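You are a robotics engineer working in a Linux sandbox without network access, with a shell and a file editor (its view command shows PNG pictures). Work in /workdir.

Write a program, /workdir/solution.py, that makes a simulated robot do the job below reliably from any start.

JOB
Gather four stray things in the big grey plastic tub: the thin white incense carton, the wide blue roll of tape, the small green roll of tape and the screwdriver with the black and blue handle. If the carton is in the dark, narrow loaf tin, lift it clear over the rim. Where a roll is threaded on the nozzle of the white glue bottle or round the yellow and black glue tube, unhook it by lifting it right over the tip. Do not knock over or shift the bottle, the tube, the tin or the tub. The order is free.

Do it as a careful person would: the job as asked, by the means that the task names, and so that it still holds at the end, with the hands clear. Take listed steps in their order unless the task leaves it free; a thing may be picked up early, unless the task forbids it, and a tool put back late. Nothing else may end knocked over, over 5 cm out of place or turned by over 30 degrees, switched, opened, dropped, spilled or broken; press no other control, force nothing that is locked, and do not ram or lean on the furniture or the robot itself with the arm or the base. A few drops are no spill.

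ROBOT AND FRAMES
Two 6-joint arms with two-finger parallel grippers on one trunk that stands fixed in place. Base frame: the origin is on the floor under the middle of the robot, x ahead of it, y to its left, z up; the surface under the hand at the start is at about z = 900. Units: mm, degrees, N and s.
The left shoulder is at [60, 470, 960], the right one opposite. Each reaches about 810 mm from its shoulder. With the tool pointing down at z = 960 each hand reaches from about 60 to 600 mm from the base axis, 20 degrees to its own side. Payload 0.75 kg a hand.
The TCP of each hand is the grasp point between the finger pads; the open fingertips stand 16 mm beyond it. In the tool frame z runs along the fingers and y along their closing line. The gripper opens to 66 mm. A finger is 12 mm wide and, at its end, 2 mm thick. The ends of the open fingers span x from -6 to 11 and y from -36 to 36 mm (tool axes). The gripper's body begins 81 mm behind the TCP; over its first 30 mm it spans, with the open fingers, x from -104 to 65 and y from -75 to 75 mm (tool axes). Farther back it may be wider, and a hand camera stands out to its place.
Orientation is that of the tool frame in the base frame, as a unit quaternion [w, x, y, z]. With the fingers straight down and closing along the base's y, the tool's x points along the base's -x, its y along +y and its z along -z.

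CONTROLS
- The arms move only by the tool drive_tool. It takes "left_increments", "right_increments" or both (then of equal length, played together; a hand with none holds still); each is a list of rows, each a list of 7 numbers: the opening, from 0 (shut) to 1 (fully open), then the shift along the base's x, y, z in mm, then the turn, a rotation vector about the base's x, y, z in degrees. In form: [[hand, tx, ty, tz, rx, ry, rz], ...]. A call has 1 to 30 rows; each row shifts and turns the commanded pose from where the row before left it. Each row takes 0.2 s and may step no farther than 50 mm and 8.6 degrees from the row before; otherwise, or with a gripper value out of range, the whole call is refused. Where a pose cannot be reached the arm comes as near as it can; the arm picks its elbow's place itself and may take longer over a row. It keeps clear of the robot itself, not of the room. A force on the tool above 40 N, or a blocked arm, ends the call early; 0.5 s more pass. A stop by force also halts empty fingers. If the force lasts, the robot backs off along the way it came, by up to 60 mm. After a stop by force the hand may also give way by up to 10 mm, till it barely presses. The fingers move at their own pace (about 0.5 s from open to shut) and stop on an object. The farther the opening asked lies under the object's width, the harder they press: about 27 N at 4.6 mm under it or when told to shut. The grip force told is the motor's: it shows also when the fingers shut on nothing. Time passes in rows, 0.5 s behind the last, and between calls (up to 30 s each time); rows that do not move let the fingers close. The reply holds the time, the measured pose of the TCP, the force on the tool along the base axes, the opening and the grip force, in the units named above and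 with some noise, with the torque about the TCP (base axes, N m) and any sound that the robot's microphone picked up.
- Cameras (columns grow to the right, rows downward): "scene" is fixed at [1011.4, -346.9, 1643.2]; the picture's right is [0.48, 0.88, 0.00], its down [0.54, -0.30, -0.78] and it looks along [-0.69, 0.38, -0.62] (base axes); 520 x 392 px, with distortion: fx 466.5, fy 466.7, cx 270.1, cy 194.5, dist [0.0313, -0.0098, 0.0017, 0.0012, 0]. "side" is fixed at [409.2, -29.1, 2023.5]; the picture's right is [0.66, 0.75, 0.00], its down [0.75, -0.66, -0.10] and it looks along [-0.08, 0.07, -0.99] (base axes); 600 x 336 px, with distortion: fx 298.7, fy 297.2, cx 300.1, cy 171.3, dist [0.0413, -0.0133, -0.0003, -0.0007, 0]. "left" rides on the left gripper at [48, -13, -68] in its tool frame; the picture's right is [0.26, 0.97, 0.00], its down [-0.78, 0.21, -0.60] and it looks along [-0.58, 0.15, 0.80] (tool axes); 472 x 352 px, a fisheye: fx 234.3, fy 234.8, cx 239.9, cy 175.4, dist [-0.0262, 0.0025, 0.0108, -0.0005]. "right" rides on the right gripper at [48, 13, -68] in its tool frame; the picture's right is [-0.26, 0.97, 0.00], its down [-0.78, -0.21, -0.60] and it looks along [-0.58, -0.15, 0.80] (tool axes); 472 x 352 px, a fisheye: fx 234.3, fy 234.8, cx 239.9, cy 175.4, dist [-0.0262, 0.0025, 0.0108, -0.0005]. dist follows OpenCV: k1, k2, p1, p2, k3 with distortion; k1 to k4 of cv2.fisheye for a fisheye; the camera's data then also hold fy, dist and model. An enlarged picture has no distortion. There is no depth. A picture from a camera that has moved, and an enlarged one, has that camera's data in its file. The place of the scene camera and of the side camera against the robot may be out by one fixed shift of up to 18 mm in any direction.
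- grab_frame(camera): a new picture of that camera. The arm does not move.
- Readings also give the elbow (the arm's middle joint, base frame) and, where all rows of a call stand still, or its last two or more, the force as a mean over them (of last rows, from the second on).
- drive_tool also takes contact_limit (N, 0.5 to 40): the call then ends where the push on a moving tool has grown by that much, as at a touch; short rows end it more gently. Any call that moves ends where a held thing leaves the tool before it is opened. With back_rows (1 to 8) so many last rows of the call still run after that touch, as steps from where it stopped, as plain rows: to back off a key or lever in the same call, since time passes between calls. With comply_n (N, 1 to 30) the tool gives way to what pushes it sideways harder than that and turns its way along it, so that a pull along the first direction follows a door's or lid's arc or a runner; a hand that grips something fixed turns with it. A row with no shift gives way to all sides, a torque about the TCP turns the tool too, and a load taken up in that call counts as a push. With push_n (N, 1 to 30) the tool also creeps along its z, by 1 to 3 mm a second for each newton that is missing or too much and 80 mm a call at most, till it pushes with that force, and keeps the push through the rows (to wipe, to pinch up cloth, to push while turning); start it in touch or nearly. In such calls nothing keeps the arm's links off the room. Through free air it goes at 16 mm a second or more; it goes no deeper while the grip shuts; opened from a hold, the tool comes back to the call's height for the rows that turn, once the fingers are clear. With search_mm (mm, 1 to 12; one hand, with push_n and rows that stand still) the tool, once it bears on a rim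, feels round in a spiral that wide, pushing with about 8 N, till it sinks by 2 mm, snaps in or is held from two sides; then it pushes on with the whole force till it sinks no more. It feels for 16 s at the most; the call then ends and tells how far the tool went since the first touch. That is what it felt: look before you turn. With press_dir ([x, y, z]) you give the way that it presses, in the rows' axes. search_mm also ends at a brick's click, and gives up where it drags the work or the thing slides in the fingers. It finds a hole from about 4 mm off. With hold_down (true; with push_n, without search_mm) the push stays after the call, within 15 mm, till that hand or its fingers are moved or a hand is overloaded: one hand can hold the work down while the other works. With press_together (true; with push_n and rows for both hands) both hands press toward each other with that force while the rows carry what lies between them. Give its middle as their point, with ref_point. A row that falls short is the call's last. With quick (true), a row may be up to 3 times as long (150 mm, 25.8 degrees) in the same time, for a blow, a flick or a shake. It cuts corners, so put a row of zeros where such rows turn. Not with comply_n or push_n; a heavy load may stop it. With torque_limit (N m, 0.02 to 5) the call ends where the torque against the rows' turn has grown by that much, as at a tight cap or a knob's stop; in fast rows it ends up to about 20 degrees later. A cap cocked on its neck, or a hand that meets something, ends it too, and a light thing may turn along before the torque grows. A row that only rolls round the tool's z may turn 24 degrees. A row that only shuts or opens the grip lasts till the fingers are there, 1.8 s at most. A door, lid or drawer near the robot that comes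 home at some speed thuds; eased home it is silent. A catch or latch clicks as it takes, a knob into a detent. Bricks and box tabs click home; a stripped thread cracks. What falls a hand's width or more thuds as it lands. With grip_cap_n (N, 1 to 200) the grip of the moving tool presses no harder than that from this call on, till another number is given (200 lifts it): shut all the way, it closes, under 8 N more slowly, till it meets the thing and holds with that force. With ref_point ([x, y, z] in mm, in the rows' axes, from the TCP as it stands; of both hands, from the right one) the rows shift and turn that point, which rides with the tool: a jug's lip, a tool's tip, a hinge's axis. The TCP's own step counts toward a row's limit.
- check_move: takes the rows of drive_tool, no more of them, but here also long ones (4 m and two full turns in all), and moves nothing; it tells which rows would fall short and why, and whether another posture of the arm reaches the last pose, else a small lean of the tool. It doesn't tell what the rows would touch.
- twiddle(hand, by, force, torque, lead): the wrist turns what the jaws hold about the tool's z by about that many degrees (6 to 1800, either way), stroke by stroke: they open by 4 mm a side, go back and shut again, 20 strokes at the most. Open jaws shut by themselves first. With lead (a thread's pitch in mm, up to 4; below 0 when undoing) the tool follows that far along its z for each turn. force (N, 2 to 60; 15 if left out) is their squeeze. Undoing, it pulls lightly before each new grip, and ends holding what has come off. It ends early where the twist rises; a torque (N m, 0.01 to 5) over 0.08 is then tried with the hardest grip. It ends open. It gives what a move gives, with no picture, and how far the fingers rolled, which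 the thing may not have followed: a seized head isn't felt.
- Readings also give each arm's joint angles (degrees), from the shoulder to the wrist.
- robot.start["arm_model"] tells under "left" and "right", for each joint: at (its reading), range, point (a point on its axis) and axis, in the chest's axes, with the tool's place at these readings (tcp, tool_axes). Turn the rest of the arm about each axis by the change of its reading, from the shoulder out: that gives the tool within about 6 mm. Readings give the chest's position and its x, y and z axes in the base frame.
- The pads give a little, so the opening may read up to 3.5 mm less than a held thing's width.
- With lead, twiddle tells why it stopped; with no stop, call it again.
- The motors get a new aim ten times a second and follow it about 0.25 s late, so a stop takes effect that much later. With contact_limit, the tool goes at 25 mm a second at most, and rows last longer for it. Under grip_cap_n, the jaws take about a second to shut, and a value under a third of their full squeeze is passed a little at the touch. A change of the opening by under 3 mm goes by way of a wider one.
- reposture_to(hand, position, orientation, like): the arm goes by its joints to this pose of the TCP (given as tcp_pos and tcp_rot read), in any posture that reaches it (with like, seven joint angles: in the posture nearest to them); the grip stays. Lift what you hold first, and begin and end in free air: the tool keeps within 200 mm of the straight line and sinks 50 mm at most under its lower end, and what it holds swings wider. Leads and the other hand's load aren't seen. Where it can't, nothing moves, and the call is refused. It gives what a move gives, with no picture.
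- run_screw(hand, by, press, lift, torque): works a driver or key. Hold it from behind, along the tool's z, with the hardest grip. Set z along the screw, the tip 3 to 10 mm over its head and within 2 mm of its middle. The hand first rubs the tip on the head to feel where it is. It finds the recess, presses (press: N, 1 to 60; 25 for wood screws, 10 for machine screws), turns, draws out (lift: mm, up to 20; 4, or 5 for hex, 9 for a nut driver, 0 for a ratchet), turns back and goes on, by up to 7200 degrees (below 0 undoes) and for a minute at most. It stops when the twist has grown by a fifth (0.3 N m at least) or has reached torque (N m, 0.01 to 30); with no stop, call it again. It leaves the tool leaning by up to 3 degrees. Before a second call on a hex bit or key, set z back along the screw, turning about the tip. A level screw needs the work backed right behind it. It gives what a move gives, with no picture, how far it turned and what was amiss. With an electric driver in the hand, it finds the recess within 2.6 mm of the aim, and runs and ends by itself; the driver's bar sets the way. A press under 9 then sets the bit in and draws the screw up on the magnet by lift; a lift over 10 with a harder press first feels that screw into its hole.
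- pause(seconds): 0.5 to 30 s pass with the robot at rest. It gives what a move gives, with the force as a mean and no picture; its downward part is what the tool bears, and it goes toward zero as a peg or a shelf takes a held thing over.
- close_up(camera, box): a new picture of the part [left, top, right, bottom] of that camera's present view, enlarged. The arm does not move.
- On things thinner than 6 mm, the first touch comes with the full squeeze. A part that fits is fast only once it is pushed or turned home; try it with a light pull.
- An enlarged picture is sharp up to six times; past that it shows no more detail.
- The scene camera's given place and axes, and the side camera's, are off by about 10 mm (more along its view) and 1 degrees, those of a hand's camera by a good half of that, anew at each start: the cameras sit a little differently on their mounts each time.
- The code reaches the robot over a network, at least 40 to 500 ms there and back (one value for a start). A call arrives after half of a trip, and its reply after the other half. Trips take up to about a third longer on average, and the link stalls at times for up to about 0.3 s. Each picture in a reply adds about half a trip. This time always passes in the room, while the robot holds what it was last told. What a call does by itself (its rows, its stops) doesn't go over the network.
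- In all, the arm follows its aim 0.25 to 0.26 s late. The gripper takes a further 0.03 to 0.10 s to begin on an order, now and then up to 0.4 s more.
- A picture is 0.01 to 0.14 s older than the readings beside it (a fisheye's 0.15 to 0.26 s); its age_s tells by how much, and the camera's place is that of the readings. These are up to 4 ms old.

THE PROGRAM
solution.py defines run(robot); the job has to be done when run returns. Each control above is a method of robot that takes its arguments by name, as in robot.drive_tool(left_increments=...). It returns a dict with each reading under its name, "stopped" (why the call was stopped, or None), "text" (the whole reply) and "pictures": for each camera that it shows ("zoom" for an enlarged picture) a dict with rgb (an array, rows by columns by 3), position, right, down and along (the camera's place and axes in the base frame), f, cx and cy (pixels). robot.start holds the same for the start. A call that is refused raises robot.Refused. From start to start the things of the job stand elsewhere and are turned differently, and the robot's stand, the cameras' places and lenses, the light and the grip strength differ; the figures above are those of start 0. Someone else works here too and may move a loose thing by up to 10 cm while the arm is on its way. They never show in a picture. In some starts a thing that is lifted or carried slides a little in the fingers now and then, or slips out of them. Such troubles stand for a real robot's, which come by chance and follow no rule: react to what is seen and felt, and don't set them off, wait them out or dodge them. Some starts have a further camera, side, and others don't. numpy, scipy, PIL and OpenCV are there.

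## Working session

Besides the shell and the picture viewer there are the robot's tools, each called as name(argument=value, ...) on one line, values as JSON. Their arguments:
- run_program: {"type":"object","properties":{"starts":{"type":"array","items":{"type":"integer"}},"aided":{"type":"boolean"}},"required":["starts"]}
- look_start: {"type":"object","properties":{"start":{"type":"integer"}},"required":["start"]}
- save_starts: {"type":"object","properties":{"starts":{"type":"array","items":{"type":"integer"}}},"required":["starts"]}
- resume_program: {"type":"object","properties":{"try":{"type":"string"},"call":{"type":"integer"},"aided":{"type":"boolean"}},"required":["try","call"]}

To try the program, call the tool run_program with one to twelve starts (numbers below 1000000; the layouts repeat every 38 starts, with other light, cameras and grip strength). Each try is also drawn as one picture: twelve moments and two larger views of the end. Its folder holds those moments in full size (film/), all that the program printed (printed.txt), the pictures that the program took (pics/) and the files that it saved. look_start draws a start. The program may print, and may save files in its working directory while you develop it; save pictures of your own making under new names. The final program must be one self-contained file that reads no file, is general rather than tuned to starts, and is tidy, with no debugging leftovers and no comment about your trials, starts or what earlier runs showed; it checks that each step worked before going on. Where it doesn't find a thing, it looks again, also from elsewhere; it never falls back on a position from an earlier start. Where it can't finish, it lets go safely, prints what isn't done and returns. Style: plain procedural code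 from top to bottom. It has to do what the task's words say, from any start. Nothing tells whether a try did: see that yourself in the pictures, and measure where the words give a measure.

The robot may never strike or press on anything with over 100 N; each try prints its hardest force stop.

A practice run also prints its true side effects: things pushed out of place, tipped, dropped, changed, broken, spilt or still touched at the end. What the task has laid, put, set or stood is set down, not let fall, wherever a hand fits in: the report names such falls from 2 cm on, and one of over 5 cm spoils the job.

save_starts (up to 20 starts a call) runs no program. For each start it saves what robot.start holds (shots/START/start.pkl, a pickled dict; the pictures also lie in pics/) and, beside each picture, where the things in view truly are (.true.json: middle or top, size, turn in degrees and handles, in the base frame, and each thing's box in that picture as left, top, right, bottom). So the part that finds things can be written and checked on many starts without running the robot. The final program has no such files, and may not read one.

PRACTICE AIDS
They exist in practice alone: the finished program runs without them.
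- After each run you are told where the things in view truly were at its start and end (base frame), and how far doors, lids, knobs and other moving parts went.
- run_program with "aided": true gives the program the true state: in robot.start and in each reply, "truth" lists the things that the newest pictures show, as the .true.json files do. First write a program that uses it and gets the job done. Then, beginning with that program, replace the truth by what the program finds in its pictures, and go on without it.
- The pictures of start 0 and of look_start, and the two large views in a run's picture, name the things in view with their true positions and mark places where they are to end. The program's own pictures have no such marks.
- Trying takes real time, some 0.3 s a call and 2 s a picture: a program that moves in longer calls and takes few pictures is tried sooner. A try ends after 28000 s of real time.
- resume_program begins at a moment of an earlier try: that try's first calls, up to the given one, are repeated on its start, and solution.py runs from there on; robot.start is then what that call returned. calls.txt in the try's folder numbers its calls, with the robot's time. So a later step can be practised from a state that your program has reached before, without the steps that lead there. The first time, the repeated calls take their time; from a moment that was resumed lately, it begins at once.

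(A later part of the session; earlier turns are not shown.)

```bash
cd /workdir && cat src/p5_find.py src/p6_plan.py
```

```text
# ---------------------------------------------------------------- finding things

BENCH, FLOOR = 900.0, 904.0  # heights of the bench and of the floors of tub and tin
BENCH_AREA = ((170, 860), (-640, 640))
TUB_SIZE, TIN_SIZE = np.array([250, 300, 90.0]), np.array([250, 130, 70.0])
CARTON_SIZE = np.array([172, 26, 14.0])
ROLL_SIZE = {'green roll': (31, 20.5, 17, 19), 'blue roll': (56, 40.5, 38, 25)}  # radii, height
HANDLE = np.array([(-45.5, 6), (-42, 10.7), (-33, 14), (-15, 15.7), (0, 15.8), (20, 13.6), (39, 10.3),
                   (46, 11.6), (53, 13.8), (60.5, 11.5), (63.5, 4.5)])  # radius along the screwdriver
SCREWDRIVER_TIP = 123
WALLS = {'tub': ((242, 289), (246, 296)), 'tin': ((216, 96), (243, 123))}  # sizes at floor and rim
BOTTLE_SEAT = 1021.0  # height on which a roll rests on the bottle
# The layer and the height by which each of the things that stay is found, and the least score.
LANDMARKS = {'tub': ('edges', 990, 0.3), 'tin': ('edges', 970, 0.3),
             'bottle': ('purple', 1046, 0.08), 'tube': ('yellow', 1042, 0.2)}
LAYER = {'carton': 'white', 'green roll': 'green', 'blue roll': 'blue', 'screwdriver': 'black'}
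SURE_SCORE = {'carton': 0.9, 'green roll': 0.6, 'blue roll': 0.55, 'screwdriver': 0.8}
HALF_HEIGHT = {'carton': 7.0, 'green roll': 9.5, 'blue roll': 12.5, 'screwdriver': 15.5}


def circle(radius, height, count=40):
    angle = np.arange(count) * 2 * np.pi / count
    return np.stack([radius * np.cos(angle), radius * np.sin(angle), np.full(count, height)], 1)


def corners_of(kind):
    """Points, in a thing's own frame, whose hull is what its colour layer shows of it."""
    if kind == 'carton':
        return np.array([(x, y, 1) for x in (-1, 1) for y in (-1, 1)]) * CARTON_SIZE / 2  # its sides are in shade
    if kind == 'screwdriver':
        return np.vstack([circle(radius, along, 20) for along, radius in HANDLE])[:, [2, 0, 1]]
    outer, _, _, height = ROLL_SIZE[kind]
    return np.vstack([circle(outer, -height / 2), circle(outer, height / 2)])


def rounded_box(u, v, size, radius):
    """Signed distance from a rectangle with round corners."""
    du, dv = np.abs(u) - size[0] / 2 + radius, np.abs(v) - size[1] / 2 + radius
    return np.hypot(np.maximum(du, 0), np.maximum(dv, 0)) + np.minimum(np.maximum(du, dv), 0) - radius


def plan_distance(kind, u, v):
    """Signed distance from what is matched of a thing when it is seen from above."""
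    if kind == 'tub':
        return np.abs(rounded_box(u, v, TUB_SIZE - 3, 14)) - 3.5
    if kind == 'tin':
        return np.abs(rounded_box(u, v, TIN_SIZE - 8, 14)) - 7
    if kind == 'carton':
        return rounded_box(u, v, CARTON_SIZE, 1)
    if kind == 'screwdriver':
        return np.min([np.hypot(u - np.clip(along, -45 + r, 64 - r), v) - r
                       for along in range(-45, 64, 4) for r in [np.interp(along, *HANDLE.T)]], 0)
    if kind == 'bottle':
        return np.hypot(u, v) - 11
    if kind == 'tube':
        return rounded_box(u, v, (7, 46), 2)
    outer, core, _, _ = ROLL_SIZE[kind]
    return np.abs(np.hypot(u, v) - (outer + core) / 2) - (outer - core) / 2


def layer_of(view, name):
    """How much each pixel looks like the named colour, from about 0 to 1."""
    rgb = cv2.GaussianBlur(view.rgb.astype(np.float32), (0, 0), 0.6) / view.white
    red, green, blue = cv2.split(rgb)
    total = red + green + blue + 0.25
    if name == 'grey':
        return np.log(total) / 1.2
    if name == 'white':
        return np.log(rgb.min(2) + 0.1) / 1.1
    if name == 'black':
        return -np.log(np.minimum(red, 1) + 0.25) / 1.0
    excess = {'blue': (blue - red) / 0.24 - np.maximum(red - green, 0) / 0.1,
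              'green': (green - np.maximum(red, blue)) / 0.2,
              'purple': (np.minimum(red, blue) - green) / 0.12,
              'yellow': (np.minimum(red, green) - blue) / 0.25}[name]
    return np.clip(excess / total, 0, 1.2)


def sample(image, pixels, outside=np.nan):
    pixels = np.asarray(pixels, np.float32)
    return cv2.remap(image, pixels, None, cv2.INTER_LINEAR, borderValue=outside)


def masked_layer(view, name):
    if name not in view.layers:
        view.layers = {name: np.where(view.free, layer_of(view, name), np.nan).astype(np.float32)}
    return view.layers[name]


def in_sight(view, points):
    """Which points are not hidden by the walls of the tub or the tin."""
    shown = np.ones(points.shape[:-1], bool)
    for box in view.boxes:
        share = np.clip((box.centre[2] - points[..., 2:]) / np.maximum(view.eye[2] - points[..., 2:], 1), 0, 1)
        here, at_rim = [rounded_box(*np.moveaxis((p - box.centre) @ box.axes[:, :2], -1, 0), WALLS[box.kind][1], 14)
                        for p in (points, points + share * (view.eye - points))]
        shown &= (share[..., 0] == 0) | (at_rim * np.sign(here) > 7)
    return shown


def plan_map(views, name, height, area, cell=2.0):
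    """The views' median of a layer, or of its edges, on a level plane; with the plane's points."""
    xs, ys = [np.arange(low, high, cell) for low, high in area]
    grid = np.stack([*np.meshgrid(xs, ys, indexing='ij'), np.full((len(xs), len(ys)), height)], -1)
    stack = []
    for view in views:
        ray = unit(grid - view.eye)
        level = sample(masked_layer(view, 'grey' if name == 'edges' else name), project(view, grid))
        if name == 'edges':
            level = np.minimum(np.hypot(*np.gradient(level)) * 40 / cell, 1.5)
        elif name in LAYER.values():
            level[~in_sight(view, grid)] = np.nan
        stack.append(np.where(ray[..., 2] < -0.55, level, np.nan).astype(np.float32))
    stack = np.sort(stack, 0)
    count = np.isfinite(stack).sum(0)[None]
    middle = (np.take_along_axis(stack, (count - 1) // 2, 0) + np.take_along_axis(stack, count // 2, 0))[0] / 2
    return np.where(count[0] >= min(2, len(views)), middle, np.nan).astype(np.float32), grid


def match_plan(kind, level, grid, yaws, evenness):
    """Score, place and yaw at which a thing's shape stands out best from its surroundings."""
    cell = grid[1, 0, 0] - grid[0, 0, 0]
    reach = {'tub': 210, 'tin': 155, 'carton': 100, 'screwdriver': 80}.get(kind, 70)
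    steps = np.arange(-(reach // cell), reach // cell + 1) * cell
    x, y = np.meshgrid(steps, steps, indexing='ij')
    known, level = np.isfinite(level).astype(np.float32), np.nan_to_num(level)
    best = (-np.inf, grid[0, 0], 0)
    for yaw in yaws:
        c, s = turn_z(yaw)[:2, 0]
        distance = plan_distance(kind, c * x + s * y, c * y - s * x)
        score = np.zeros_like(level)
        for sign, zone in ((1, distance < -1), (-1, (distance > 2) & (distance < 10))):
            kernel = (zone / zone.sum()).astype(np.float32)
            share, total, squares = [cv2.filter2D(m, -1, kernel, borderType=cv2.BORDER_CONSTANT)
                                     for m in (known, level, level ** 2)]
            mean = total / np.maximum(share, 0.01)
            scatter = np.sqrt(np.maximum(squares / np.maximum(share, 0.01) - mean ** 2, 0))
            score += np.where(share > 0.6, sign * mean - evenness * scatter, -9)
        peak = np.unravel_index(score.argmax(), score.shape)
        best = max(best, (score[peak], grid[peak], yaw), key=lambda entry: entry[0])
    return best


def around(point, reach):
    return [(c - reach, c + reach) for c in point[:2]]


def search(views, kind, layer, height, area):
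    """The best match for a thing at this height: over the whole area first, then finely."""
    span = {'tub': 180, 'tin': 180, 'carton': 180, 'tube': 180, 'screwdriver': 360}.get(kind, 1)
    pitch, evenness = (4, 0.2) if layer == 'edges' else (8, 0.5)
    rough = plan_map(views, layer, height, area, 2.0 if kind in ('tube', 'bottle') else 3.0)
    _, place, yaw = match_plan(kind, *rough, range(0, span, pitch), evenness)
    fine = plan_map(views, layer, height, around(place, 190 if layer == 'edges' else 110), 1.5)
    yaws = yaw + np.linspace(-0.75, 0.75, 9) * pitch if span > 1 else [0]
    score, place, yaw = match_plan(kind, *fine, yaws, evenness)
    return Record(kind=kind, centre=place.copy(), axes=turn_z(yaw), score=float(score))


def outline(view, thing):
    """Points along a thing's outline in a view, and the outward direction there in the picture."""
    corners = thing.centre + corners_of(thing.kind) @ thing.axes.T
    look = unit(thing.centre - view.eye)
    side = unit(np.cross(look, view.axes[:, 1]))
    depth = np.maximum((corners - view.eye) @ look, 1)
    flat = (corners - view.eye) @ np.stack([side, np.cross(look, side)], 1) / depth[:, None]
    order = cv2.convexHull((flat * 1000).astype(np.float32), returnPoints=False)[:, 0]
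    order = np.append(order, order[0])
    sides = np.linalg.norm(np.diff(flat[order], axis=0), axis=1)
    length = np.append(0, np.cumsum(np.ones_like(sides) if thing.kind == 'carton' else sides))
    at = (np.arange(96) + 0.5) / 96 * length[-1]
    loops = [([np.stack([np.interp(s, length, c) for c in corners[order].T], 1)
               for s in (at, at + length[-1] / 500)], 1)]
    if thing.kind == 'screwdriver':  # the hull bridges the handle's neck
        for line in loops[0][0]:
            along = (line - thing.centre) @ thing.axes[:, 0]
            middle, neck = thing.centre + np.outer(along, thing.axes[:, 0]), (along > 0) & (along < 53)
            line[neck] = (middle + unit(line - middle) * np.interp(along, *HANDLE.T)[:, None])[neck]
    if thing.kind in ROLL_SIZE and abs(look @ thing.axes[:, 2]) > 0.4:
        _, core, _, height = ROLL_SIZE[thing.kind]
        ring = thing.centre + circle(core, -np.sign(look @ thing.axes[:, 2]) * height / 2, 320) @ thing.axes.T
        loops.append(([ring[::8], ring[1::8]], -1))
    points, normals = [], []
    for (here, ahead), outward in loops:
        pixels = project(view, here)
        normal = unit(project(view, ahead) - pixels)[:, ::-1] * [1, -1]
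        points.append(here)
        normals.append(normal * outward * np.sign((normal * (pixels - pixels.mean(0))).sum()))
    return np.vstack(points), np.vstack(normals)


def find_edges(view, thing, reach):
    """Where a thing's colour ends near its expected outline, within reach mm."""
    points, normals = outline(view, thing)
    pixels = project(view, points)
    scale = np.linalg.norm(thing.centre - view.eye) / view.lens.focal[0]
    reach = max(reach / scale, 2.5)
    offsets = np.arange(-int(2 * reach) - 5, int(2 * reach) + 6) / 2
    profile = sample(masked_layer(view, LAYER[thing.kind]),
                     pixels[:, None] + offsets[:, None] * normals[:, None])
    kernel = np.array([[1, 2, 3, 3, 2, 0, -2, -3, -3, -2, -1]], np.float32) / 11
    fall = cv2.filter2D(profile, -1, kernel)[:, 5:-5]
    shown = np.isfinite(fall[:, len(offsets) // 2 - 5]) & in_sight(view, points)
    fall = np.nan_to_num(fall)
    peak = (fall * (1 - 0.4 * (offsets[5:-5] / reach) ** 2))[:, 1:-1].argmax(1) + 1
    before, top, after = [fall[np.arange(len(fall)), peak + k] for k in (-1, 0, 1)]
    shift = offsets[5:-5][peak] + np.clip((before - after) / np.minimum(before + after - 2 * top, -1e-6), -2, 2) / 4
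    found = shown & (top > max(0.1, 0.3 * np.median(np.append(top[shown], 0))))
    sense = unit(np.stack([((project(view, points + axis) - pixels) * normals).sum(1)
                           for axis in thing.axes.T[:2]], 1))
    return Record(view=view, own=((points - thing.centre) @ thing.axes)[found], normals=normals[found],
                  pixels=(pixels + shift[:, None] * normals)[found],
                  shown=sense[shown], close=sense[found & (np.abs(shift) * scale < max(1.5 * scale, 1))])


def facing(views, point):
    """The views that look down on a point."""
    return [v for v in views if unit(point - v.eye) @ v.axes[:, 2] > 0.45 and unit(point - v.eye)[2] < -0.45]


def fit_thing(views, guess, shift=(15, 15, 5), turn=(3, 3, 10), reach=12, frame=np.eye(3)):
    """Move a thing's model, by about shift and turn in this frame, until its outline lies on the edges.

    Its score is the share of the outline that does so, counted in the direction where that is least.
    """
    spread, x = np.array([*shift, *turn, 0.4], float), np.zeros(7)

    def moved(x):
        return Record(kind=guess.kind, centre=guess.centre + frame @ x[:3], axes=turn_by(frame @ x[3:6]) @ guess.axes)

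    def misses(x):
        thing = moved(x)
        return np.concatenate([np.zeros(1)] + [
            ((project(e.view, thing.centre + e.own @ thing.axes.T) - e.pixels) * e.normals).sum(1) + x[6]
            for e in edges])[:, None]

    for part in (1, 1, 0.6, 0.4, 0.25, 0.2):
        edges = [find_edges(view, moved(x), reach * part) for view in views]
        x = robust_step(misses, x, spread, max(reach * part / 3, 1), 2.0)
    thing = moved(x)
    edges = [find_edges(view, thing, 3) for view in views]
    close, shown = [np.vstack([np.zeros((1, 2))] + [getattr(e, part) for e in edges]) for part in ('close', 'shown')]
    thing.score = eigvalsh(close.T @ close, shown.T @ shown + np.eye(2))[0]
    return thing


def boxes_of(rig):
    return [rig.things[kind] for kind in WALLS if kind in rig.things]


def laid_flat(rig, thing):
    """A fitted thing put level on the surface under it, unless it is clearly tilted or off it."""
    boxed = any(rounded_box(*((thing.centre - box.centre) @ box.axes)[:2], WALLS[box.kind][1], 14) < 0
                for box in boxes_of(rig))
    seated = thing.kind == 'green roll' and thing.centre[2] > BOTTLE_SEAT - 10
    middle = (BOTTLE_SEAT if seated else FLOOR if boxed else BENCH) + HALF_HEIGHT[thing.kind]
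    if abs(middle - thing.centre[2]) > 10 or thing.axes[2, 2] < np.cos(np.radians(9)):
        return thing
    return Record(kind=thing.kind, centre=np.append(thing.centre[:2], middle),
                  axes=turn_z(heading(thing.axes[:, 0])), score=thing.score)


def guesses_for(rig, views, kind):
    """Where a thing may be, the likeliest first."""
    last = [rig.things[kind]] if kind in rig.things else []
    yield from last
    areas = [BENCH_AREA] + [around(thing.centre, 210) for thing in last + boxes_of(rig)]
    for base, area in product([BOTTLE_SEAT] * (kind == 'green roll') + [FLOOR, 930, 970], areas):
        middle = base + HALF_HEIGHT[kind]
        guess = search(views, kind, LAYER[kind], middle + HALF_HEIGHT[kind] * (kind != 'screwdriver'), area)
        guess.centre[2] = middle
        yield guess


def locate(rig, views, kind):
    """The best fit of a loose thing to the views, or None if nothing fits well enough."""
    fits = []
    for guess in guesses_for(rig, views, kind):
        near = facing(views, guess.centre)
        fits.append(fit_thing(near, guess, (15, 15, 8), (1, 1, 10)))
        if kind == 'screwdriver':  # its handle looks much the same end for end
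            turned = Record(kind=kind, centre=guess.centre + 18 * guess.axes[:, 0], axes=guess.axes @ turn_z(180))
            fits.append(fit_thing(near, turned, (15, 15, 8), (1, 1, 10)))
        if max(fit.score for fit in fits) > SURE_SCORE[kind]:
< truncated lines 285-341 >
..."""Signed distance of points from a thing."""
    u, v, w = np.moveaxis((points - thing.centre) @ thing.axes, -1, 0)
    kind, z = thing.kind, points[..., 2]
    if kind in WALLS:
        size = [np.interp(z, (FLOOR, TOP[kind]), ends) for ends in zip(*WALLS[kind])]
        return extruded(np.abs(rounded_box(u, v, size, 14)) - 3, z - TOP[kind])
    if kind == 'bottle':
        return np.min([extruded(np.hypot(u, v) - radius, z - top) for radius, top in BOTTLE_STEPS], 0)
    if kind == 'tube':
        size = [np.interp(z, (935, TOP[kind]), (31, end)) for end in (4, 48)]
        return extruded(rounded_box(u, v, size, size[0] / 2), z - TOP[kind])
    if kind == 'carton':
        return extruded(rounded_box(u, v, CARTON_SIZE, 0), np.abs(w) - HALF_HEIGHT[kind])
    if kind == 'screwdriver':
        return extruded(np.hypot(v, w) - np.interp(u, *HANDLE.T), np.maximum(HANDLE[0, 0] - u, u - SCREWDRIVER_TIP))
    outer, _, hole, height = ROLL_SIZE[kind]
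    return extruded(np.abs(np.hypot(u, v) - (outer + hole) / 2) - (outer - hole) / 2, np.abs(w) - height / 2)


def depth_in(tub, points):
    """How far points lie within the outline of the tub's floor."""
    u, v, _ = np.moveaxis((points - tub.centre) @ tub.axes, -1, 0)
    return -rounded_box(u, v, WALLS['tub'][0], 14) - 2


def distance(rig, points, skip=None):
    """Distance of points from everything that stands on the bench but the thing to skip."""
    low, high = points.reshape(-1, 3).min(0), points.reshape(-1, 3).max(0)
    nearest = np.full(points.shape[:-1], 100.0)
    for thing in rig.things.values():
        apart = np.linalg.norm((thing.centre - np.clip(thing.centre, low, high))[:2])
        if thing.kind != skip and apart < (270 if thing.kind in WALLS else 170):
            nearest = np.minimum(nearest, distance_from(thing, points))
    return nearest


def carried(load, tcp, axes):
    """A thing known in the tool frame, in the base frame."""
    return Record(kind=load.kind, centre=tcp + axes @ load.centre, axes=axes @ load.axes)


def as_load(thing, tcp, axes):
    return Record(kind=thing.kind, centre=(thing.centre - tcp) @ axes, axes=axes.T @ thing.axes)


def hand_room(rig, hand, tcp, axes, opening, skip=None):
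    """Least distance of an arm from the things around it; negative if it cannot take this pose."""
    q = joints_for(hand, tcp, axes)
    if not in_range(q):
        return -50.0
    elbow, wrist, _, _ = arm_points(hand, q)
    links = np.vstack([np.linspace(elbow, wrist, 12), wrist + np.outer((25, 50), axes[:, 2])])
    body = np.vstack([tcp + HAND_SKIN @ axes.T, links])
    fingers = tcp + finger_skin(opening).reshape(-1, 3) @ axes.T
    girth = np.repeat((3, 40, 0), (len(HAND_SKIN), len(links), len(fingers)))
    over_floor = (body[:, 2] - girth[:len(body)]).min() - FLOOR
    return min((distance(rig, np.vstack([body, fingers]), skip) - girth).min(), over_floor)


def load_room(rig, load, tcp, axes):
    return distance(rig, skin(carried(load, tcp, axes)), load.kind).min()


# ---------------------------------------------------------------- planning grasps, places and ways

PAD = np.array([3.5, 0.0, 4.0])  # the middle of the fingers' hold, in the tool frame
TIP_GAP = 2.5  # how far the fingertips stay over what a thing lies on
OVER = 22.0  # how far a load passes over a rim or a tip
SAFE = 14.0  # more room than this is not sought


def crowding(room):
    """The cost of having this little room; other costs are weighed against it."""
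    return np.maximum(SAFE - room, 0) ** 2 / 8 + 100 * (room < 1)


def stretch(hand, tcp, axes):
    """How far a pose lies beyond the easy reach; there, the joints' friction reads as a large force."""
    return np.maximum(np.linalg.norm(tcp - axes[:, 2] * WRIST - shoulder(hand), axis=-1) - EASY_REACH, 0)


def strain(hand, tcp, axes):
    """The cost of reaching this far."""
    beyond = stretch(hand, tcp, axes)
    return beyond ** 2 / 40 + 100 * (beyond > 23)


def peg_of(rig, thing):
    """The bottle or tube on which a roll is threaded, if any."""
    for peg in (rig.things.get('bottle'), rig.things.get('tube')):
        if peg and thing.kind in ROLL_SIZE:
            if np.linalg.norm((peg.centre - thing.centre)[:2]) < ROLL_SIZE[thing.kind][2]:
                return peg
    return None


def holds(rig, thing):
    """Ways to hold a thing.

    Each gives the point, the heading of the fingers' plane and its lean, the width there,
    the opening to come with, and the way from the point to the thing's middle once it is held.
    """
    if thing.kind not in ROLL_SIZE:
        width, openings, offsets = (26, (46, 38, 32), (0, -30, 30)) if thing.kind == 'carton' else (32, (54, 44, 38), (0,))
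        for offset, flip, lean, opening in product(offsets, (0, 180), (0, -7, 7, -14, 14), openings):
            aside = thing.axes[:, 0] * offset
            yield thing.centre + aside, heading(thing.axes[:, 0]) + flip, lean, width, opening, -aside
        return
    (outer, _, hole, _), peg = ROLL_SIZE[thing.kind], peg_of(rig, thing)
    if 2 * outer < FULL_OPENING and peg:
        yield from ((thing.centre, yaw, 0, 2 * outer, FULL_OPENING, np.zeros(3)) for yaw in range(0, 360, 10))
        return
    # A roll that is pinched by its wall is drawn after the fingers, best off its peg's side.
    # Beside a peg there may be room for the fingertips only, or askew to the wall.
    off_peg = (thing.centre - peg.centre) * [1, 1, 0] if peg else np.zeros(3)
    shifts = [(0, 0)] + [(-13, 7), (-4, 7), (6, 7)] * bool(peg)
    for turn, side, lean, (skew, rise) in product(range(0, 360, 15), (-1, 1), (0, 7, 14, 21), shifts):
        across = unit(thing.axes[:, :2] @ (turn_z(turn)[:, 1] @ thing.axes[:, :2]))
        along, spoke = unit(np.cross(across, UP)), across * side * (outer + hole) / 2 + rise * UP
        if not skew or np.linalg.norm(0.85 * off_peg + skew * along) < hole - 19:
            yield (thing.centre - 0.15 * off_peg + spoke + skew * along, heading(along), -side * lean,
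                   outer - hole, outer - hole + 16 + lean // 4, -spoke - skew * along / 2)


def over_base(tcp, axes, width, base):
    """The TCP, raised if need be so that the fingertips stay off the surface at height base."""
    rise = UP - axes[:, 1] * axes[2, 1]  # between the fingers
    return tcp + rise / rise[2] * max(0, base + TIP_GAP - (tcp + finger_skin(width) @ axes.T)[..., 2].min())


def lift_way(rig, grasp, tcp, axes):
    """TCP positions that take a load up clear of what surrounds it, and the least room on the way."""
    def room_at(point):
        return min(hand_room(rig, grasp.hand, point, axes, grasp.width, thing.kind),
                   1.3 * load_room(rig, grasp.load, point, axes), 1.3 * SAFE)

    thing = carried(grasp.load, tcp, axes)
    peg = peg_of(rig, thing)
    rise = TOP[peg.kind if peg else 'tub'] + OVER - skin(thing)[:, 2].min()
    swerves = np.vstack([np.zeros(3), circle(1.5, 0, 4), circle(4, 0, 8)]) + UP * 8
    way, least = [tcp], np.inf
    while way[-1][2] < tcp[2] + rise:
        rooms = [room_at(way[-1] + swerves[0])]
        rooms += [room_at(way[-1] + swerve) for swerve in swerves[1:] if rooms[0] < 1.3 * SAFE]
        best = np.argmax(rooms - 0.1 * np.linalg.norm(swerves[:len(rooms), :2], axis=1))
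        way.append(way[-1] + swerves[best])
        least = min(least, rooms[best] + max(0, 70 - (way[-1] - tcp)[2]) / 3)
    return np.array(way[1:]), least


def grasps_of(rig, thing):
    """The cheapest grasp of each style that is in reach and has room to close and lift.

    After each of the first failures with that thing, a millimetre less of room will do.
    """
    base, slack, styles = skin(thing)[:, 2].min(), min(rig.failures[thing.kind], 3), {}
    hands = [hand for hand in SIDE if np.linalg.norm(thing.centre - shoulder(hand)) < 780]
    for (point, yaw, lean, width, opening, inward), tilt in product(holds(rig, thing), range(-30, 46, 5)):
        axes = turn_by(turn_z(yaw)[:, 0] * lean) @ tool_axes(yaw, tilt)
        tcp = over_base(point - axes @ PAD, axes, width, base)
        snug = opening - width < 8  # such a thing is entered from the side, where it is round
        near = -turn_z(yaw)[:, 0] * 45 if snug else UP * 45
        hover = near + UP * 25 - axes[:, 2] * 50
        play = distance_from(thing, tcp + finger_skin(opening) @ axes.T).min()
        for hand in hands:
            room = np.inf if play > 1.5 else 0
            for offset in (0, near, hover):
                if room > 1:
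                    room = min(room, hand_room(rig, hand, tcp + offset, axes, opening, thing.kind) + slack)
            if room <= 1:
                continue
            aside = np.round((thing.centre - point) @ turn_z(yaw)[:, :2] / 30)
            style = (hand, tilt, lean, *aside, thing.kind == 'screwdriver' and thing.axes[:, 0] @ axes[:, 0] > 0)
            cost = (abs(tilt - 10) / 15 + abs(lean) / 3 + 3 * abs(aside[0]) + (point - thing.centre)[2] / 2
                    + abs(joints_for(hand, tcp, axes)[5]) / (15 if snug else 120)
                    + crowding(room) + crowding(4 * play) - play / 2.5 + 2 * rig.tried[thing.kind, style])
            if style not in styles or cost < styles[style].cost:
                tipping = turn_by(turn_z(yaw)[:, 0] * (lean - np.clip(lean, -7, 7)))  # it turns with the fingers
                held = Record(kind=thing.kind, centre=point + tipping @ inward, axes=tipping @ thing.axes)
                styles[style] = Record(hand=hand, tcp=tcp, axes=axes, width=width, opening=opening, near=near,
                                       hover=hover, thing=thing, load=as_load(held, tcp, axes),
                                       tilt=tilt, style=style, room=room, cost=cost)
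    grasps = sorted(styles.values(), key=lambda grasp: grasp.cost)[:30]
    for grasp in grasps:
        way, room = lift_way(rig, grasp, grasp.tcp, grasp.axes)
        grasp.cost += crowding(room + slack) + strain(grasp.hand, way, grasp.axes).max()
    return grasps


def over_rim(hand, load, tcp, axes):
    """The pose above a place at which the load clears the rim, tipped outward if the reach needs it."""
    outward, best = np.cross(unit((tcp - shoulder(hand)) * [1, 1, 0]), UP), None
    for tip in range(0, 31, 3):
        tipped = turn_by(outward * tip) @ axes
        above = tcp + UP * (TOP['tub'] + OVER - skin(carried(load, tcp, tipped))[:, 2].min())
        if in_range(joints_for(hand, above, tipped)):
            best = above, tipped
            if stretch(hand, *best) < 5:
                break
    return best or (above, tipped)


def place_room(rig, grasp, tcp, axes):
    """The least room of the hand on its way down to a place and up again."""
    room = hand_room(rig, grasp.hand, tcp, axes, grasp.opening, grasp.load.kind)
    if room > 1:
        way = straight(grasp.hand, (tcp, axes), over_rim(grasp.hand, grasp.load, tcp, axes), 45)
        room = min(room, *(hand_room(rig, grasp.hand, *tool_pose(grasp.hand, q), grasp.opening, grasp.load.kind)
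                           if in_range(q) else 0 for q in way))
    return room


def places_for(rig, kind, grasps):
    """A spread of good ways to set a thing flat on the tub's floor.

    The hand may tilt more or less than at the grasp: the thing then pivots between the pads as it lands.
    """
    tub, manners = rig.things['tub'], {}
    for grasp, pitch in product(grasps, range(-20, 21, 5)):
        manner, cost = (grasp.style[0], grasp.tilt + pitch, *grasp.style[2:]), grasp.cost + abs(pitch) / 2.5
        if cost < manners.get(manner, (np.inf,))[0]:
            manners[manner] = (cost, grasp, pitch)
    steps = np.array(list(product(range(-99, 100, 9), range(-117, 118, 9), [0])))
    centres = (tub.centre + steps @ tub.axes.T) * [1, 1, 0] + UP * (FLOOR + HALF_HEIGHT[kind])
    poses, costs = [], []
    for yaw in range(0, 360, 12):
        flat = tub.axes @ turn_z(yaw)
        points = centres[:, None] + skin_of(kind) @ flat.T
        free = np.minimum(distance(rig, points, kind), depth_in(tub, points)).min(1)
        for cost, grasp, pitch in manners.values():
            level = flat @ grasp.load.axes.T
            axes = level @ turn_y(-pitch)
            tcp = over_base(centres[0] + level @ (PAD - grasp.load.centre) - axes @ PAD, axes, grasp.width, FLOOR)
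            body = tcp - centres[0] + np.vstack([HAND_SKIN, finger_skin(grasp.opening)[:, 3, -3]]) @ axes.T
            body = (body[body[:, 2] + centres[0, 2] < max(TOP['tub'] + 10, body[:, 2].min() + centres[0, 2] + 1)]) @ tub.axes
            walls = np.array(WALLS['tub'][1]) / 2 - 6 - np.maximum(steps + body.max(0), -steps - body.min(0))[:, :2]
            poses.append((cost, grasp, flat, free, tcp - centres[0], axes, 0 if kind in ROLL_SIZE else yaw // 24))
            costs.append(np.float32(cost + crowding(np.minimum(free, walls.min(1)))
                                    + strain(grasp.hand, centres + tcp - centres[0], axes)))
    places, tries, costs = {}, Counter(), np.reshape(costs, (-1, len(steps)))
    affordable = np.flatnonzero(costs < 90)
    for index in affordable[np.argsort(costs.flat[affordable])]:
        number, cell = divmod(index, len(steps))
        cost, grasp, flat, free, offset, axes, turn = poses[number]
        key = (*steps[cell] // 18, turn)
        if len(places) == 300 or tries.total() == 3000:
            break
        if key not in places and tries[key] < 25 and in_range(joints_for(grasp.hand, centres[cell] + offset, axes)):
            tries[key] += 1
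            room = min(free[cell], place_room(rig, grasp, centres[cell] + offset, axes))
            cost += strain(grasp.hand, centres[cell] + offset, axes)
            if cost + crowding(room) < costs[number, cell] + 3:
                places[key] = Record(grasp=grasp, load=grasp.load, tcp=centres[cell] + offset, axes=axes,
                                     spot=Record(kind=kind, centre=centres[cell], axes=flat),
                                     room=room, cost=cost + crowding(room))
    return list(places.values())


def first_place(pools, ALL=False):
    """The place from the first pool with which the places of all pools go together best."""
    chains, costs = np.zeros((1, 0), int), np.zeros(1, np.float32)
    for number, pool in enumerate(pools):
        points = np.array([np.vstack([skin(p.spot), p.tcp + np.vstack([
            finger_skin(p.grasp.opening)[:, 1::4, :8:2].reshape(-1, 3), box_skin(HAND_BOXES[-1], 30)]) @ p.axes.T])
            for p in pool])
        total = costs[:, None] + np.float32([place.cost for place in pool])
        for earlier, chosen in zip(pools[:number], chains.T):
            total += 0.6 * np.float32(crowding(np.array([distance_from(p.spot, points).min(1) for p in earlier])))[chosen]
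        kept = np.argsort(total, axis=None)[:10000]
        chains, costs = np.column_stack([chains[kept // len(pool)], kept % len(pool)]), total.flat[kept]
    return pools[0][chains[0, 0]] if not ALL else [pool[n] for pool, n in zip(pools, chains[0])]
```

```bash
cd /workdir && cat src/p7_job.py dev/proxy.py
```

```text
# ---------------------------------------------------------------- keeping track of the bench

ORDER = ('blue roll', 'screwdriver', 'carton', 'green roll')
TRIES = 5  # for each thing


def find_things(rig, views, held=None):
    """Find everything but a held thing in these views; what is not there goes into rig.lost."""
    rig.lost = set()
    for kind, (layer, height, least) in LANDMARKS.items():
        found = search(views, kind, layer, height, BENCH_AREA)
        if found.score > least:
            rig.things[kind] = found
        elif kind not in rig.things:
            rig.lost.add(kind)
    for view in views:
        view.boxes = boxes_of(rig)
    fits = {kind: locate(rig, views, kind) for kind in ORDER if kind != held}
    rig.lost |= {kind for kind, fit in fits.items() if not fit}
    fits = [fit for fit in fits.values() if fit]
    for fit in fits:
        flat = laid_flat(rig, fit)
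        if flat is not fit:
            flat = laid_flat(rig, fit_thing(facing(views, flat.centre), flat, (5, 5, 0.1), (0.1, 0.1, 3), 6))
        rig.things[fit.kind] = flat
    roll, bottle = rig.things.get('green roll'), rig.things.get('bottle')
    if roll and bottle and np.linalg.norm(roll.centre - bottle.centre) < 35:
        bottle.centre[:2] = roll.centre[:2]
    note('found', {k: '%.2f' % t.score for k, t in rig.things.items()}, rig.lost, [f.centre for f in fits])
    return fits


def level_arms(rig, fits):
    """Take up the arms' sag: things that lie flat must come out at the height of their surface."""
    rises = [fit.centre[2] - laid_flat(rig, fit).centre[2] for fit in fits
             if fit.kind != 'carton' and laid_flat(rig, fit) is not fit]
    for errors in rig.errors.values():
        errors[12] += np.median(rises) if rises else 0
    for view in rig.views:
        place_view(view, rig.errors[view.hand])


def first_look(rig):
    """Calibrate and find everything, looking again as long as something is missing."""
    for _ in range(3):
        if learn_cameras(rig, look_over(rig)):
            level_arms(rig, find_things(rig, rig.views))
            find_things(rig, rig.views)
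            if not rig.lost:
                break
    rig.views.clear()
    return all(kind in rig.things for kind in LANDMARKS)


def in_tub(rig, kind):
    if kind in rig.lost:
        return False
    thing, tub = rig.things[kind], rig.things['tub']
    u, v, _ = ((skin(thing) - tub.centre) @ tub.axes).T
    return rounded_box(u, v, WALLS['tub'][1], 14).max() < 8 and thing.centre[2] < TOP['tub'] - 20


def fits_well(rig, fit):
    """Whether a fit to one picture counts; after each failure with that thing, less is asked."""
    return fit.score > 0.6 * SURE_SCORE[fit.kind] * 0.8 ** rig.failures[fit.kind]


def seen_within(rig, hand, kind, slack):
    """Look at a thing from where the hand is and note its place; False unless it is about where expected."""
    before = rig.things[kind]
    fit = fit_thing([take_view(rig, hand)], before, (8, 8, 2), (0.1, 0.1, 5), 10)
    note('look', kind, fit.centre - before.centre, 'score %.2f' % fit.score)
    if not fits_well(rig, fit) or np.linalg.norm(fit.centre - before.centre) > slack + 3 * rig.failures[kind]:
        return False
    rig.things[kind] = fit
    return True


def load_seen(rig, grasp):
    """Whether the hand's camera clearly shows its load; if that sits otherwise than thought, note it."""
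    view, before = take_view(rig, grasp.hand), grasp.load
    turn = (8 if before.kind in ROLL_SIZE else 3, 12, 2)
    fit = fit_thing([view], carried(before, view.tcp, view.tool), (5, 1.5, 5), turn, 10, view.tool)
    load = as_load(fit, view.tcp, view.tool)
    note('in hand', fit.kind, load.centre - before.centre, turn_between(before.axes, load.axes), 'score %.2f' % fit.score, view.opening)
    if not fits_well(rig, fit):
        return False
    if np.linalg.norm(load.centre - before.centre) > 6 or np.linalg.norm(turn_between(before.axes, load.axes)) > 10:
        grasp.load = load
    return True


# ---------------------------------------------------------------- the hand's moves

def set_grip(rig, hand, opening):
    rig.opening[hand] = opening
    rig.reply = rig.robot.drive_tool(**{hand + '_increments': [[opening / FULL_OPENING, 0, 0, 0, 0, 0, 0]] * 2})
    return rig.reply[hand + '_gripper_width']


def holding(rig, grasp):
    return rig.reply[grasp.hand + '_gripper_width'] > grasp.width - 13 and 'left the tool' not in str(rig.reply['stopped'])


def follow(rig, hand, path, step):
    """Drive through free air.  At full stretch, friction alone can trip the force stop: then go on."""
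    for _ in range(4):
        if drive(rig, {hand: path}, step):
            return True
        pose = pose_now(rig, hand)
        if 'force' not in rig.reply['stopped'] or not stretch(hand, *pose):
            break
        path = path[np.abs(path - joints_for(hand, *pose)).max(1).argmin():]
    return False


def travel(rig, hand, tcp, axes, load=None):
    """Go to a pose by the joints, with the arm raised on the way as far as is needed to keep clear."""
    def room(q):
        pose = tool_pose(hand, q)
        return min(hand_room(rig, hand, *pose, FULL_OPENING, load and load.kind),
                   load_room(rig, load, *pose) if load else 60)

    start, goal = joints_for(hand, *pose_now(rig, hand)), joints_for(hand, tcp, axes)
    share = np.linspace(0, 1, 25)
    needed = np.minimum(30, np.minimum(room(start) + 60 * share, room(goal) + 60 * share[::-1])) - 3
    arch = np.outer(np.minimum(1, 8 * share * (1 - share)), (0, -1, 0, 0, 0, 0))
    options = []
    for rise in range(0, 25, 2):
        path = np.linspace(start, goal, 25) + rise * arch
        options.append((max(needed - [room(q) for q in path]), rise, path))
        if options[-1][0] <= 0:
            break
    lack, rise, path = min(options)
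    note('travel', hand, rise, round(lack))
    return follow(rig, hand, path[3::3], CARRY if load else FAST)


def move(rig, hand, tcp, axes, step=STEADY):
    return follow(rig, hand, straight(hand, pose_now(rig, hand), (tcp, axes), step * 0.95), step)


def reach(rig, hand, tcp, axes, within, tries=1):
    """Move to a pose slowly; whether the tool has come that near to it."""
    for _ in range(tries):
        if not move(rig, hand, tcp, axes, SLOW):
            return False
        if np.linalg.norm(pose_now(rig, hand)[0] - tcp) < within:
            return True
    return False


def lower(rig, hand, tcp, axes):
    """Go down to a pose by stages, and no farther once the tool is held up.  Returns the height left."""
    way = straight(hand, pose_now(rig, hand), (tcp, axes), 7)
    for end in range(len(way) % 3 or 3, len(way) + 1, 3):
        if not follow(rig, hand, way[max(end - 3, 0):end], STEADY if end < len(way) - 3 else SLOW):
            break
        note('  lowered', pose_now(rig, hand)[0] - tool_pose(hand, way[end - 1])[0])
        if pose_now(rig, hand)[0][2] > tool_pose(hand, way[end - 1])[0][2] + 9:
            break
    return pose_now(rig, hand)[0][2] - tcp[2]


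def back_out(rig, hand):
    """Retrace the poses that lead out into free air."""
    while rig.way_out:
        move(rig, hand, *rig.way_out.pop())


def park(rig, hand, load=None):
    back_out(rig, hand)
    travel(rig, hand, *tool_pose(hand, posture(hand, *PARKED)), load)


# ---------------------------------------------------------------- the job

def grasp_pose(grasp, thing):
    """The tool's pose for a grasp, now that the thing is known to lie like this."""
    turn = np.eye(3) if thing.kind in ROLL_SIZE else thing.axes @ grasp.thing.axes.T
    return thing.centre + turn @ (grasp.tcp - grasp.thing.centre), turn @ grasp.axes


def pick(rig, grasp):
    """Take hold of a thing and lift it clear.  Returns what went wrong, if anything did."""
    hand, kind = grasp.hand, grasp.load.kind
    rig.opening[hand] = grasp.opening
    tcp, axes = grasp.tcp, grasp.axes
    for go, offset in ((travel, grasp.hover), (move, grasp.near)):
        if not go(rig, hand, tcp + offset, axes):
            return 'the arm was stopped on its way'
        rig.way_out.append((tcp + offset, axes))
        if not seen_within(rig, hand, kind, 7):
            return 'it is not where it was'
        tcp, axes = grasp_pose(grasp, rig.things[kind])
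    reach(rig, hand, tcp + 0.5 * grasp.near, axes, 0.8, 4)
    if rig.reply['stopped'] or not reach(rig, hand, tcp, axes, 6):
        return 'the fingers did not get round it'
    note('at grasp', pose_now(rig, hand)[0] - tcp)
    if abs(set_grip(rig, hand, 0) - grasp.width) > 6 or not load_seen(rig, grasp):
        return 'it is not in the fingers as meant'
    way, _ = lift_way(rig, grasp, tcp, axes)
    rig.way_out = [(way[-1], axes)]
    if not follow(rig, hand, np.array([joints_for(hand, point, axes) for point in way]), SLOW) and holding(rig, grasp):
        rig.way_out = [(tcp + grasp.hover, axes), (tcp + grasp.near, axes)]
        lower(rig, hand, tcp, axes)
        return 'the lift was stopped'
    return None if holding(rig, grasp) else 'it slipped out of the fingers'


def choose_place(rig, kind, grasps, later):
    """Where to set a thing so that the later ones fit in too; on top of others if the floor is full."""
    bare = Record(things={name: rig.things[name] for name in LANDMARKS})
    pool = places_for(rig, kind, grasps) or places_for(bare, kind, grasps)
    return first_place([pool] + [other for other in later if other]) if pool else None


def put(rig, place, later):
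    """Set the held thing down in the tub and look that it lies there.  Returns what went wrong, if anything."""
    grasp, kind = place.grasp, place.spot.kind
    hand, blocked = grasp.hand, False
    load_seen(rig, grasp)
    for chances in range(5, -1, -1):
        if blocked or grasp.load is not place.load:
            place = choose_place(rig, kind, [grasp], later) or place
            note('replan', kind, place.spot.centre, place.room)
        above, rig.way_out, load = over_rim(hand, grasp.load, place.tcp, place.axes), [], grasp.load
        arrived = travel(rig, hand, *above, load)
        if not holding(rig, grasp):
            return 'it slipped out of the fingers'
        load_seen(rig, grasp)
        if chances and (grasp.load is not load or not arrived):
            continue
        rig.way_out = [above if arrived else pose_now(rig, hand)]
        if not arrived:
            tcp, axes = rig.way_out[0]
            lower(rig, hand, tcp - UP * (skin(carried(grasp.load, tcp, axes))[:, 2].min() - BENCH), axes)
            return 'the arm was stopped on its way'
        height = lower(rig, hand, place.tcp - UP * 2, place.axes)
        note('at place', pose_now(rig, hand)[0] - place.tcp)
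        if not holding(rig, grasp):
            return 'it slipped out of the fingers'
        if height < (45 if blocked else 11) or not chances:
            break
        park(rig, hand, grasp.load)
        find_things(rig, look_over(rig, [other for other in SIDE if other != hand]), kind)
        blocked = True
    set_grip(rig, hand, grasp.opening)
    rig.things[kind] = place.spot
    way = straight(hand, pose_now(rig, hand), above)
    follow(rig, hand, way[:len(way) // 2 + 1], STEADY)
    return None if seen_within(rig, hand, kind, 15) else 'it is not seen where it was set down'


def gather(rig, kinds):
    """Bring the first of these things into the tub.  Returns what went wrong, if anything did."""
    later = [places_for(rig, kind, grasps_of(rig, rig.things[kind])) for kind in kinds[1:]]
    place = choose_place(rig, kinds[0], grasps_of(rig, rig.things[kinds[0]]), later)
    if not place:
        return 'there is no room to take it'
    grasp = place.grasp
    note('plan', kinds[0], grasp.style, place.spot.centre, place.room)
    rig.tried[kinds[0], grasp.style] += 1
    reposture(rig, grasp.hand, posture(grasp.hand, *PARKED))
    trouble = pick(rig, grasp) or put(rig, place, later)
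    if rig.opening[grasp.hand] == 0:
        set_grip(rig, grasp.hand, grasp.opening)
    back_out(rig, grasp.hand)
    rig.opening[grasp.hand] = FULL_OPENING
    park(rig, grasp.hand)
    return trouble


def run(robot):
    rig = new_rig(robot)
    if not first_look(rig):
        print('Not done: the tub, the tin, the bottle and the tube were not all found; nothing was moved.')
        return
    while True:
        stray = [kind for kind in ORDER if not in_tub(rig, kind)]
        kinds = [kind for kind in stray if rig.failures[kind] < TRIES]
        if not kinds:
            break
        kinds.sort(key=lambda kind: (kind in rig.lost, rig.failures[kind] // 3))
        if kinds[0] in rig.lost:
            trouble = 'it is nowhere to be seen'
        else:
            trouble = gather(rig, [kind for kind in kinds if kind not in rig.lost])
        print(f'{kinds[0]}: {trouble or "set down in the tub"}'); note('RESULT', kinds[0], trouble)
        rig.failures[kinds[0]] += bool(trouble)
        if trouble or len(kinds) == 1:
            find_things(rig, look_over(rig))
    print('Not done: not in the tub: ' + ', '.join(stray) if stray else 'All four things are in the tub.')

import pickle, time, traceback, resource
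np.set_printoptions(precision=1, suppress=True, linewidth=300, legacy='1.25')
def note(*a):
    with open('notes.txt', 'a') as f: f.write('%3d %5.1f ' % (PROXY.n, PROXY.t) + ' '.join('%.1f' % x if isinstance(x, float) else str(x) for x in a) + '\n')
class Proxy:
    def __init__(s, robot):
        s.r = robot; s.start = robot.start; s.Refused = robot.Refused; s.n = 0; s.t = 0; s.f = open('log.pkl', 'wb'); open('notes.txt', 'w'); s.keep('start', {}, robot.start)
    def keep(s, *entry):
        pickle.dump(entry, s.f); s.f.flush(); s.n += 1
    def __getattr__(s, name):
        def call(**kw):
            try: r = getattr(s.r, name)(**kw)
            except s.Refused as e:
                s.keep(name, kw, str(e)); note('REFUSED', e); raise
            s.keep(name, kw, r); s.t = r.get('time', s.t)
            if r.get('stopped'): note('STOPPED', r['stopped'][:75])
            if 'out of reach' in r.get('text', ''): note('OUT OF REACH')
            return r
        return call
_run = run
def run(robot):
    global PROXY
    PROXY = p = Proxy(robot); t = time.time()
    try: _run(p)
    except Exception: print(traceback.format_exc())
    finally:
        note('real %.0f s, cpu %.0f s, %d MB' % (time.time() - t, time.process_time(), resource.getrusage(0).ru_maxrss / 1000))
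```

```bash
cd /workdir && sed -n 280,290p src/p5_find.py; sed -n 1,56p src/p6_plan.py; ls; ls dev; ls runs 2>/dev/null | tail -30
```

```text
        fits.append(fit_thing(near, guess, (15, 15, 8), (1, 1, 10)))
        if kind == 'screwdriver':  # its handle looks much the same end for end
            turned = Record(kind=kind, centre=guess.centre + 18 * guess.axes[:, 0], axes=guess.axes @ turn_z(180))
            fits.append(fit_thing(near, turned, (15, 15, 8), (1, 1, 10)))
        if max(fit.score for fit in fits) > SURE_SCORE[kind]:
            return max(fits, key=lambda fit: fit.score)
        for _ in range(2):
            fits.append(fit_thing(near, fits[-1], (15, 15, 15), (20 if kind in ROLL_SIZE else 1, 20, 10), 18, fits[-1].axes))
    best = max(fits, key=lambda fit: fit.score)
    return best if best.score > SURE_SCORE[kind] - 0.3 else None
# ---------------------------------------------------------------- room for the hand and its load

# Cuts through a finger: z, least and greatest x, inner and outer y beyond half the opening.
FINGER = np.array([(16, 3, 8, 0, 2), (8, -2, 10, 0.7, 4.7), (0, -6, 11, 1.4, 7.5), (-17, -14, 15, 3, 14.5),
                   (-37, -23, 21, 4.7, 23.5), (-48, -27, 30, 5.7, 26), (-72, -20, 21, 6.5, 26)])
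HAND_BOXES = [((-19, 30), (-76, 76), (-97, -72)), ((-33, 15), (-20, 20), (-130, -97)),
              ((-70, -33), (-15, 15), (-135, -112)), ((-112, -62), (-24, 24), (-138, -92)),
              ((30, 67), (-28, 28), (-94, -68))]
TOP = {'tub': 990.0, 'tin': 970.0, 'bottle': 1075.0, 'tube': 1050.0}
BOTTLE_STEPS = [(33, 1008), (27, 1015), (21, 1019), (14.5, 1048), (7, 1062), (4, 1075)]  # radius, top


def box_skin(box, spacing=13):
    lines = [np.linspace(low, high, int((high - low) / spacing) + 2) for low, high in box]
    points = np.stack(np.meshgrid(*lines), -1).reshape(-1, 3)
    return points[(points[:, :, None] == np.array(box)).any((1, 2))]


HAND_SKIN = np.vstack([box_skin(box) for box in HAND_BOXES])


@cache
def finger_skin(opening):
    """Points on the fingers, in the tool frame, by finger, line along it and cut."""
    z = np.array([16, 12, 8, 4, 0, -5, -11, -17, -24, -31, -37, -43, -48, -60, -72])
    low, high, inner, outer = [np.interp(-z, -FINGER[:, 0], c) for c in FINGER.T[1:]]
    return np.array([[np.stack([x, side * (opening / 2 + y), z], 1)
                      for x in (low, (low + high) / 2, high) for y in (inner, outer)] for side in (-1, 1)])


@cache
def skin_of(kind):
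    """Points on a thing, in its own frame."""
    if kind == 'carton':
        return box_skin(np.stack([-CARTON_SIZE, CARTON_SIZE], 1) / 2, 15)
    if kind == 'screwdriver':
        profile = [*HANDLE, *((along, 4) for along in range(75, SCREWDRIVER_TIP + 1, 12))]
        return np.vstack([circle(radius, along, 4) for along, radius in profile])[:, [2, 0, 1]]
    outer, _, hole, height = ROLL_SIZE[kind]
    return np.vstack([circle(radius, z, 24) for radius in (outer, hole) for z in (-height / 2, height / 2)])


def skin(thing):
    return thing.centre + skin_of(thing.kind) @ thing.axes.T


def extruded(across, along):
    return np.hypot(np.maximum(across, 0), np.maximum(along, 0)) + np.minimum(np.maximum(across, along), 0)


def distance_from(thing, points):
    """Signed distance of points from a thing."""
    u, v, w = np.moveaxis((points - thing.centre) @ thing.axes, -1, 0)
    kind, z = thing.kind, points[..., 2]
    if kind in WALLS:
        size = [np.interp(z, (FLOOR, TOP[kind]), ends) for ends in zip(*WALLS[kind])]
cache
dev
pics
runs
shots
solution.py
src
start0
view
ba.py
ba2.py
base.py
fake.py
kin0.py
l0.py
lib0.py
mkcache.py
moves.py
n.sh
proxy.py
replay.py
sheet.py
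show.py
sol_010.py
sol_011.py
sol_012.py
sol_013.py
sol_014.py
t_cal.py
t_cal2.py
t_design.py
t_feas.py
t_find.py
t_hand.py
t_lag.py
t_look.py
t_plan.py
t_rect.py
t_rect2.py
t_rect3.py
t_ring.py
t_sag.py
t_surv.py
t_tip.py
t_wall.py
table.py
x1.py
x2.py
010_start7
010_start9
011_start11
011_start14
011_start15
011_start16
011_start19
011_start20
011_start21
011_start25
011_start3
011_start5
011_start8
011_start9
012_start11
012_start14
012_start20
012_start25
012_start8
012_start9
013_start15
013_start19
013_start23
013_start24
013_start26
013_start27
013_start29
013_start30
014_start26
015_start26
```

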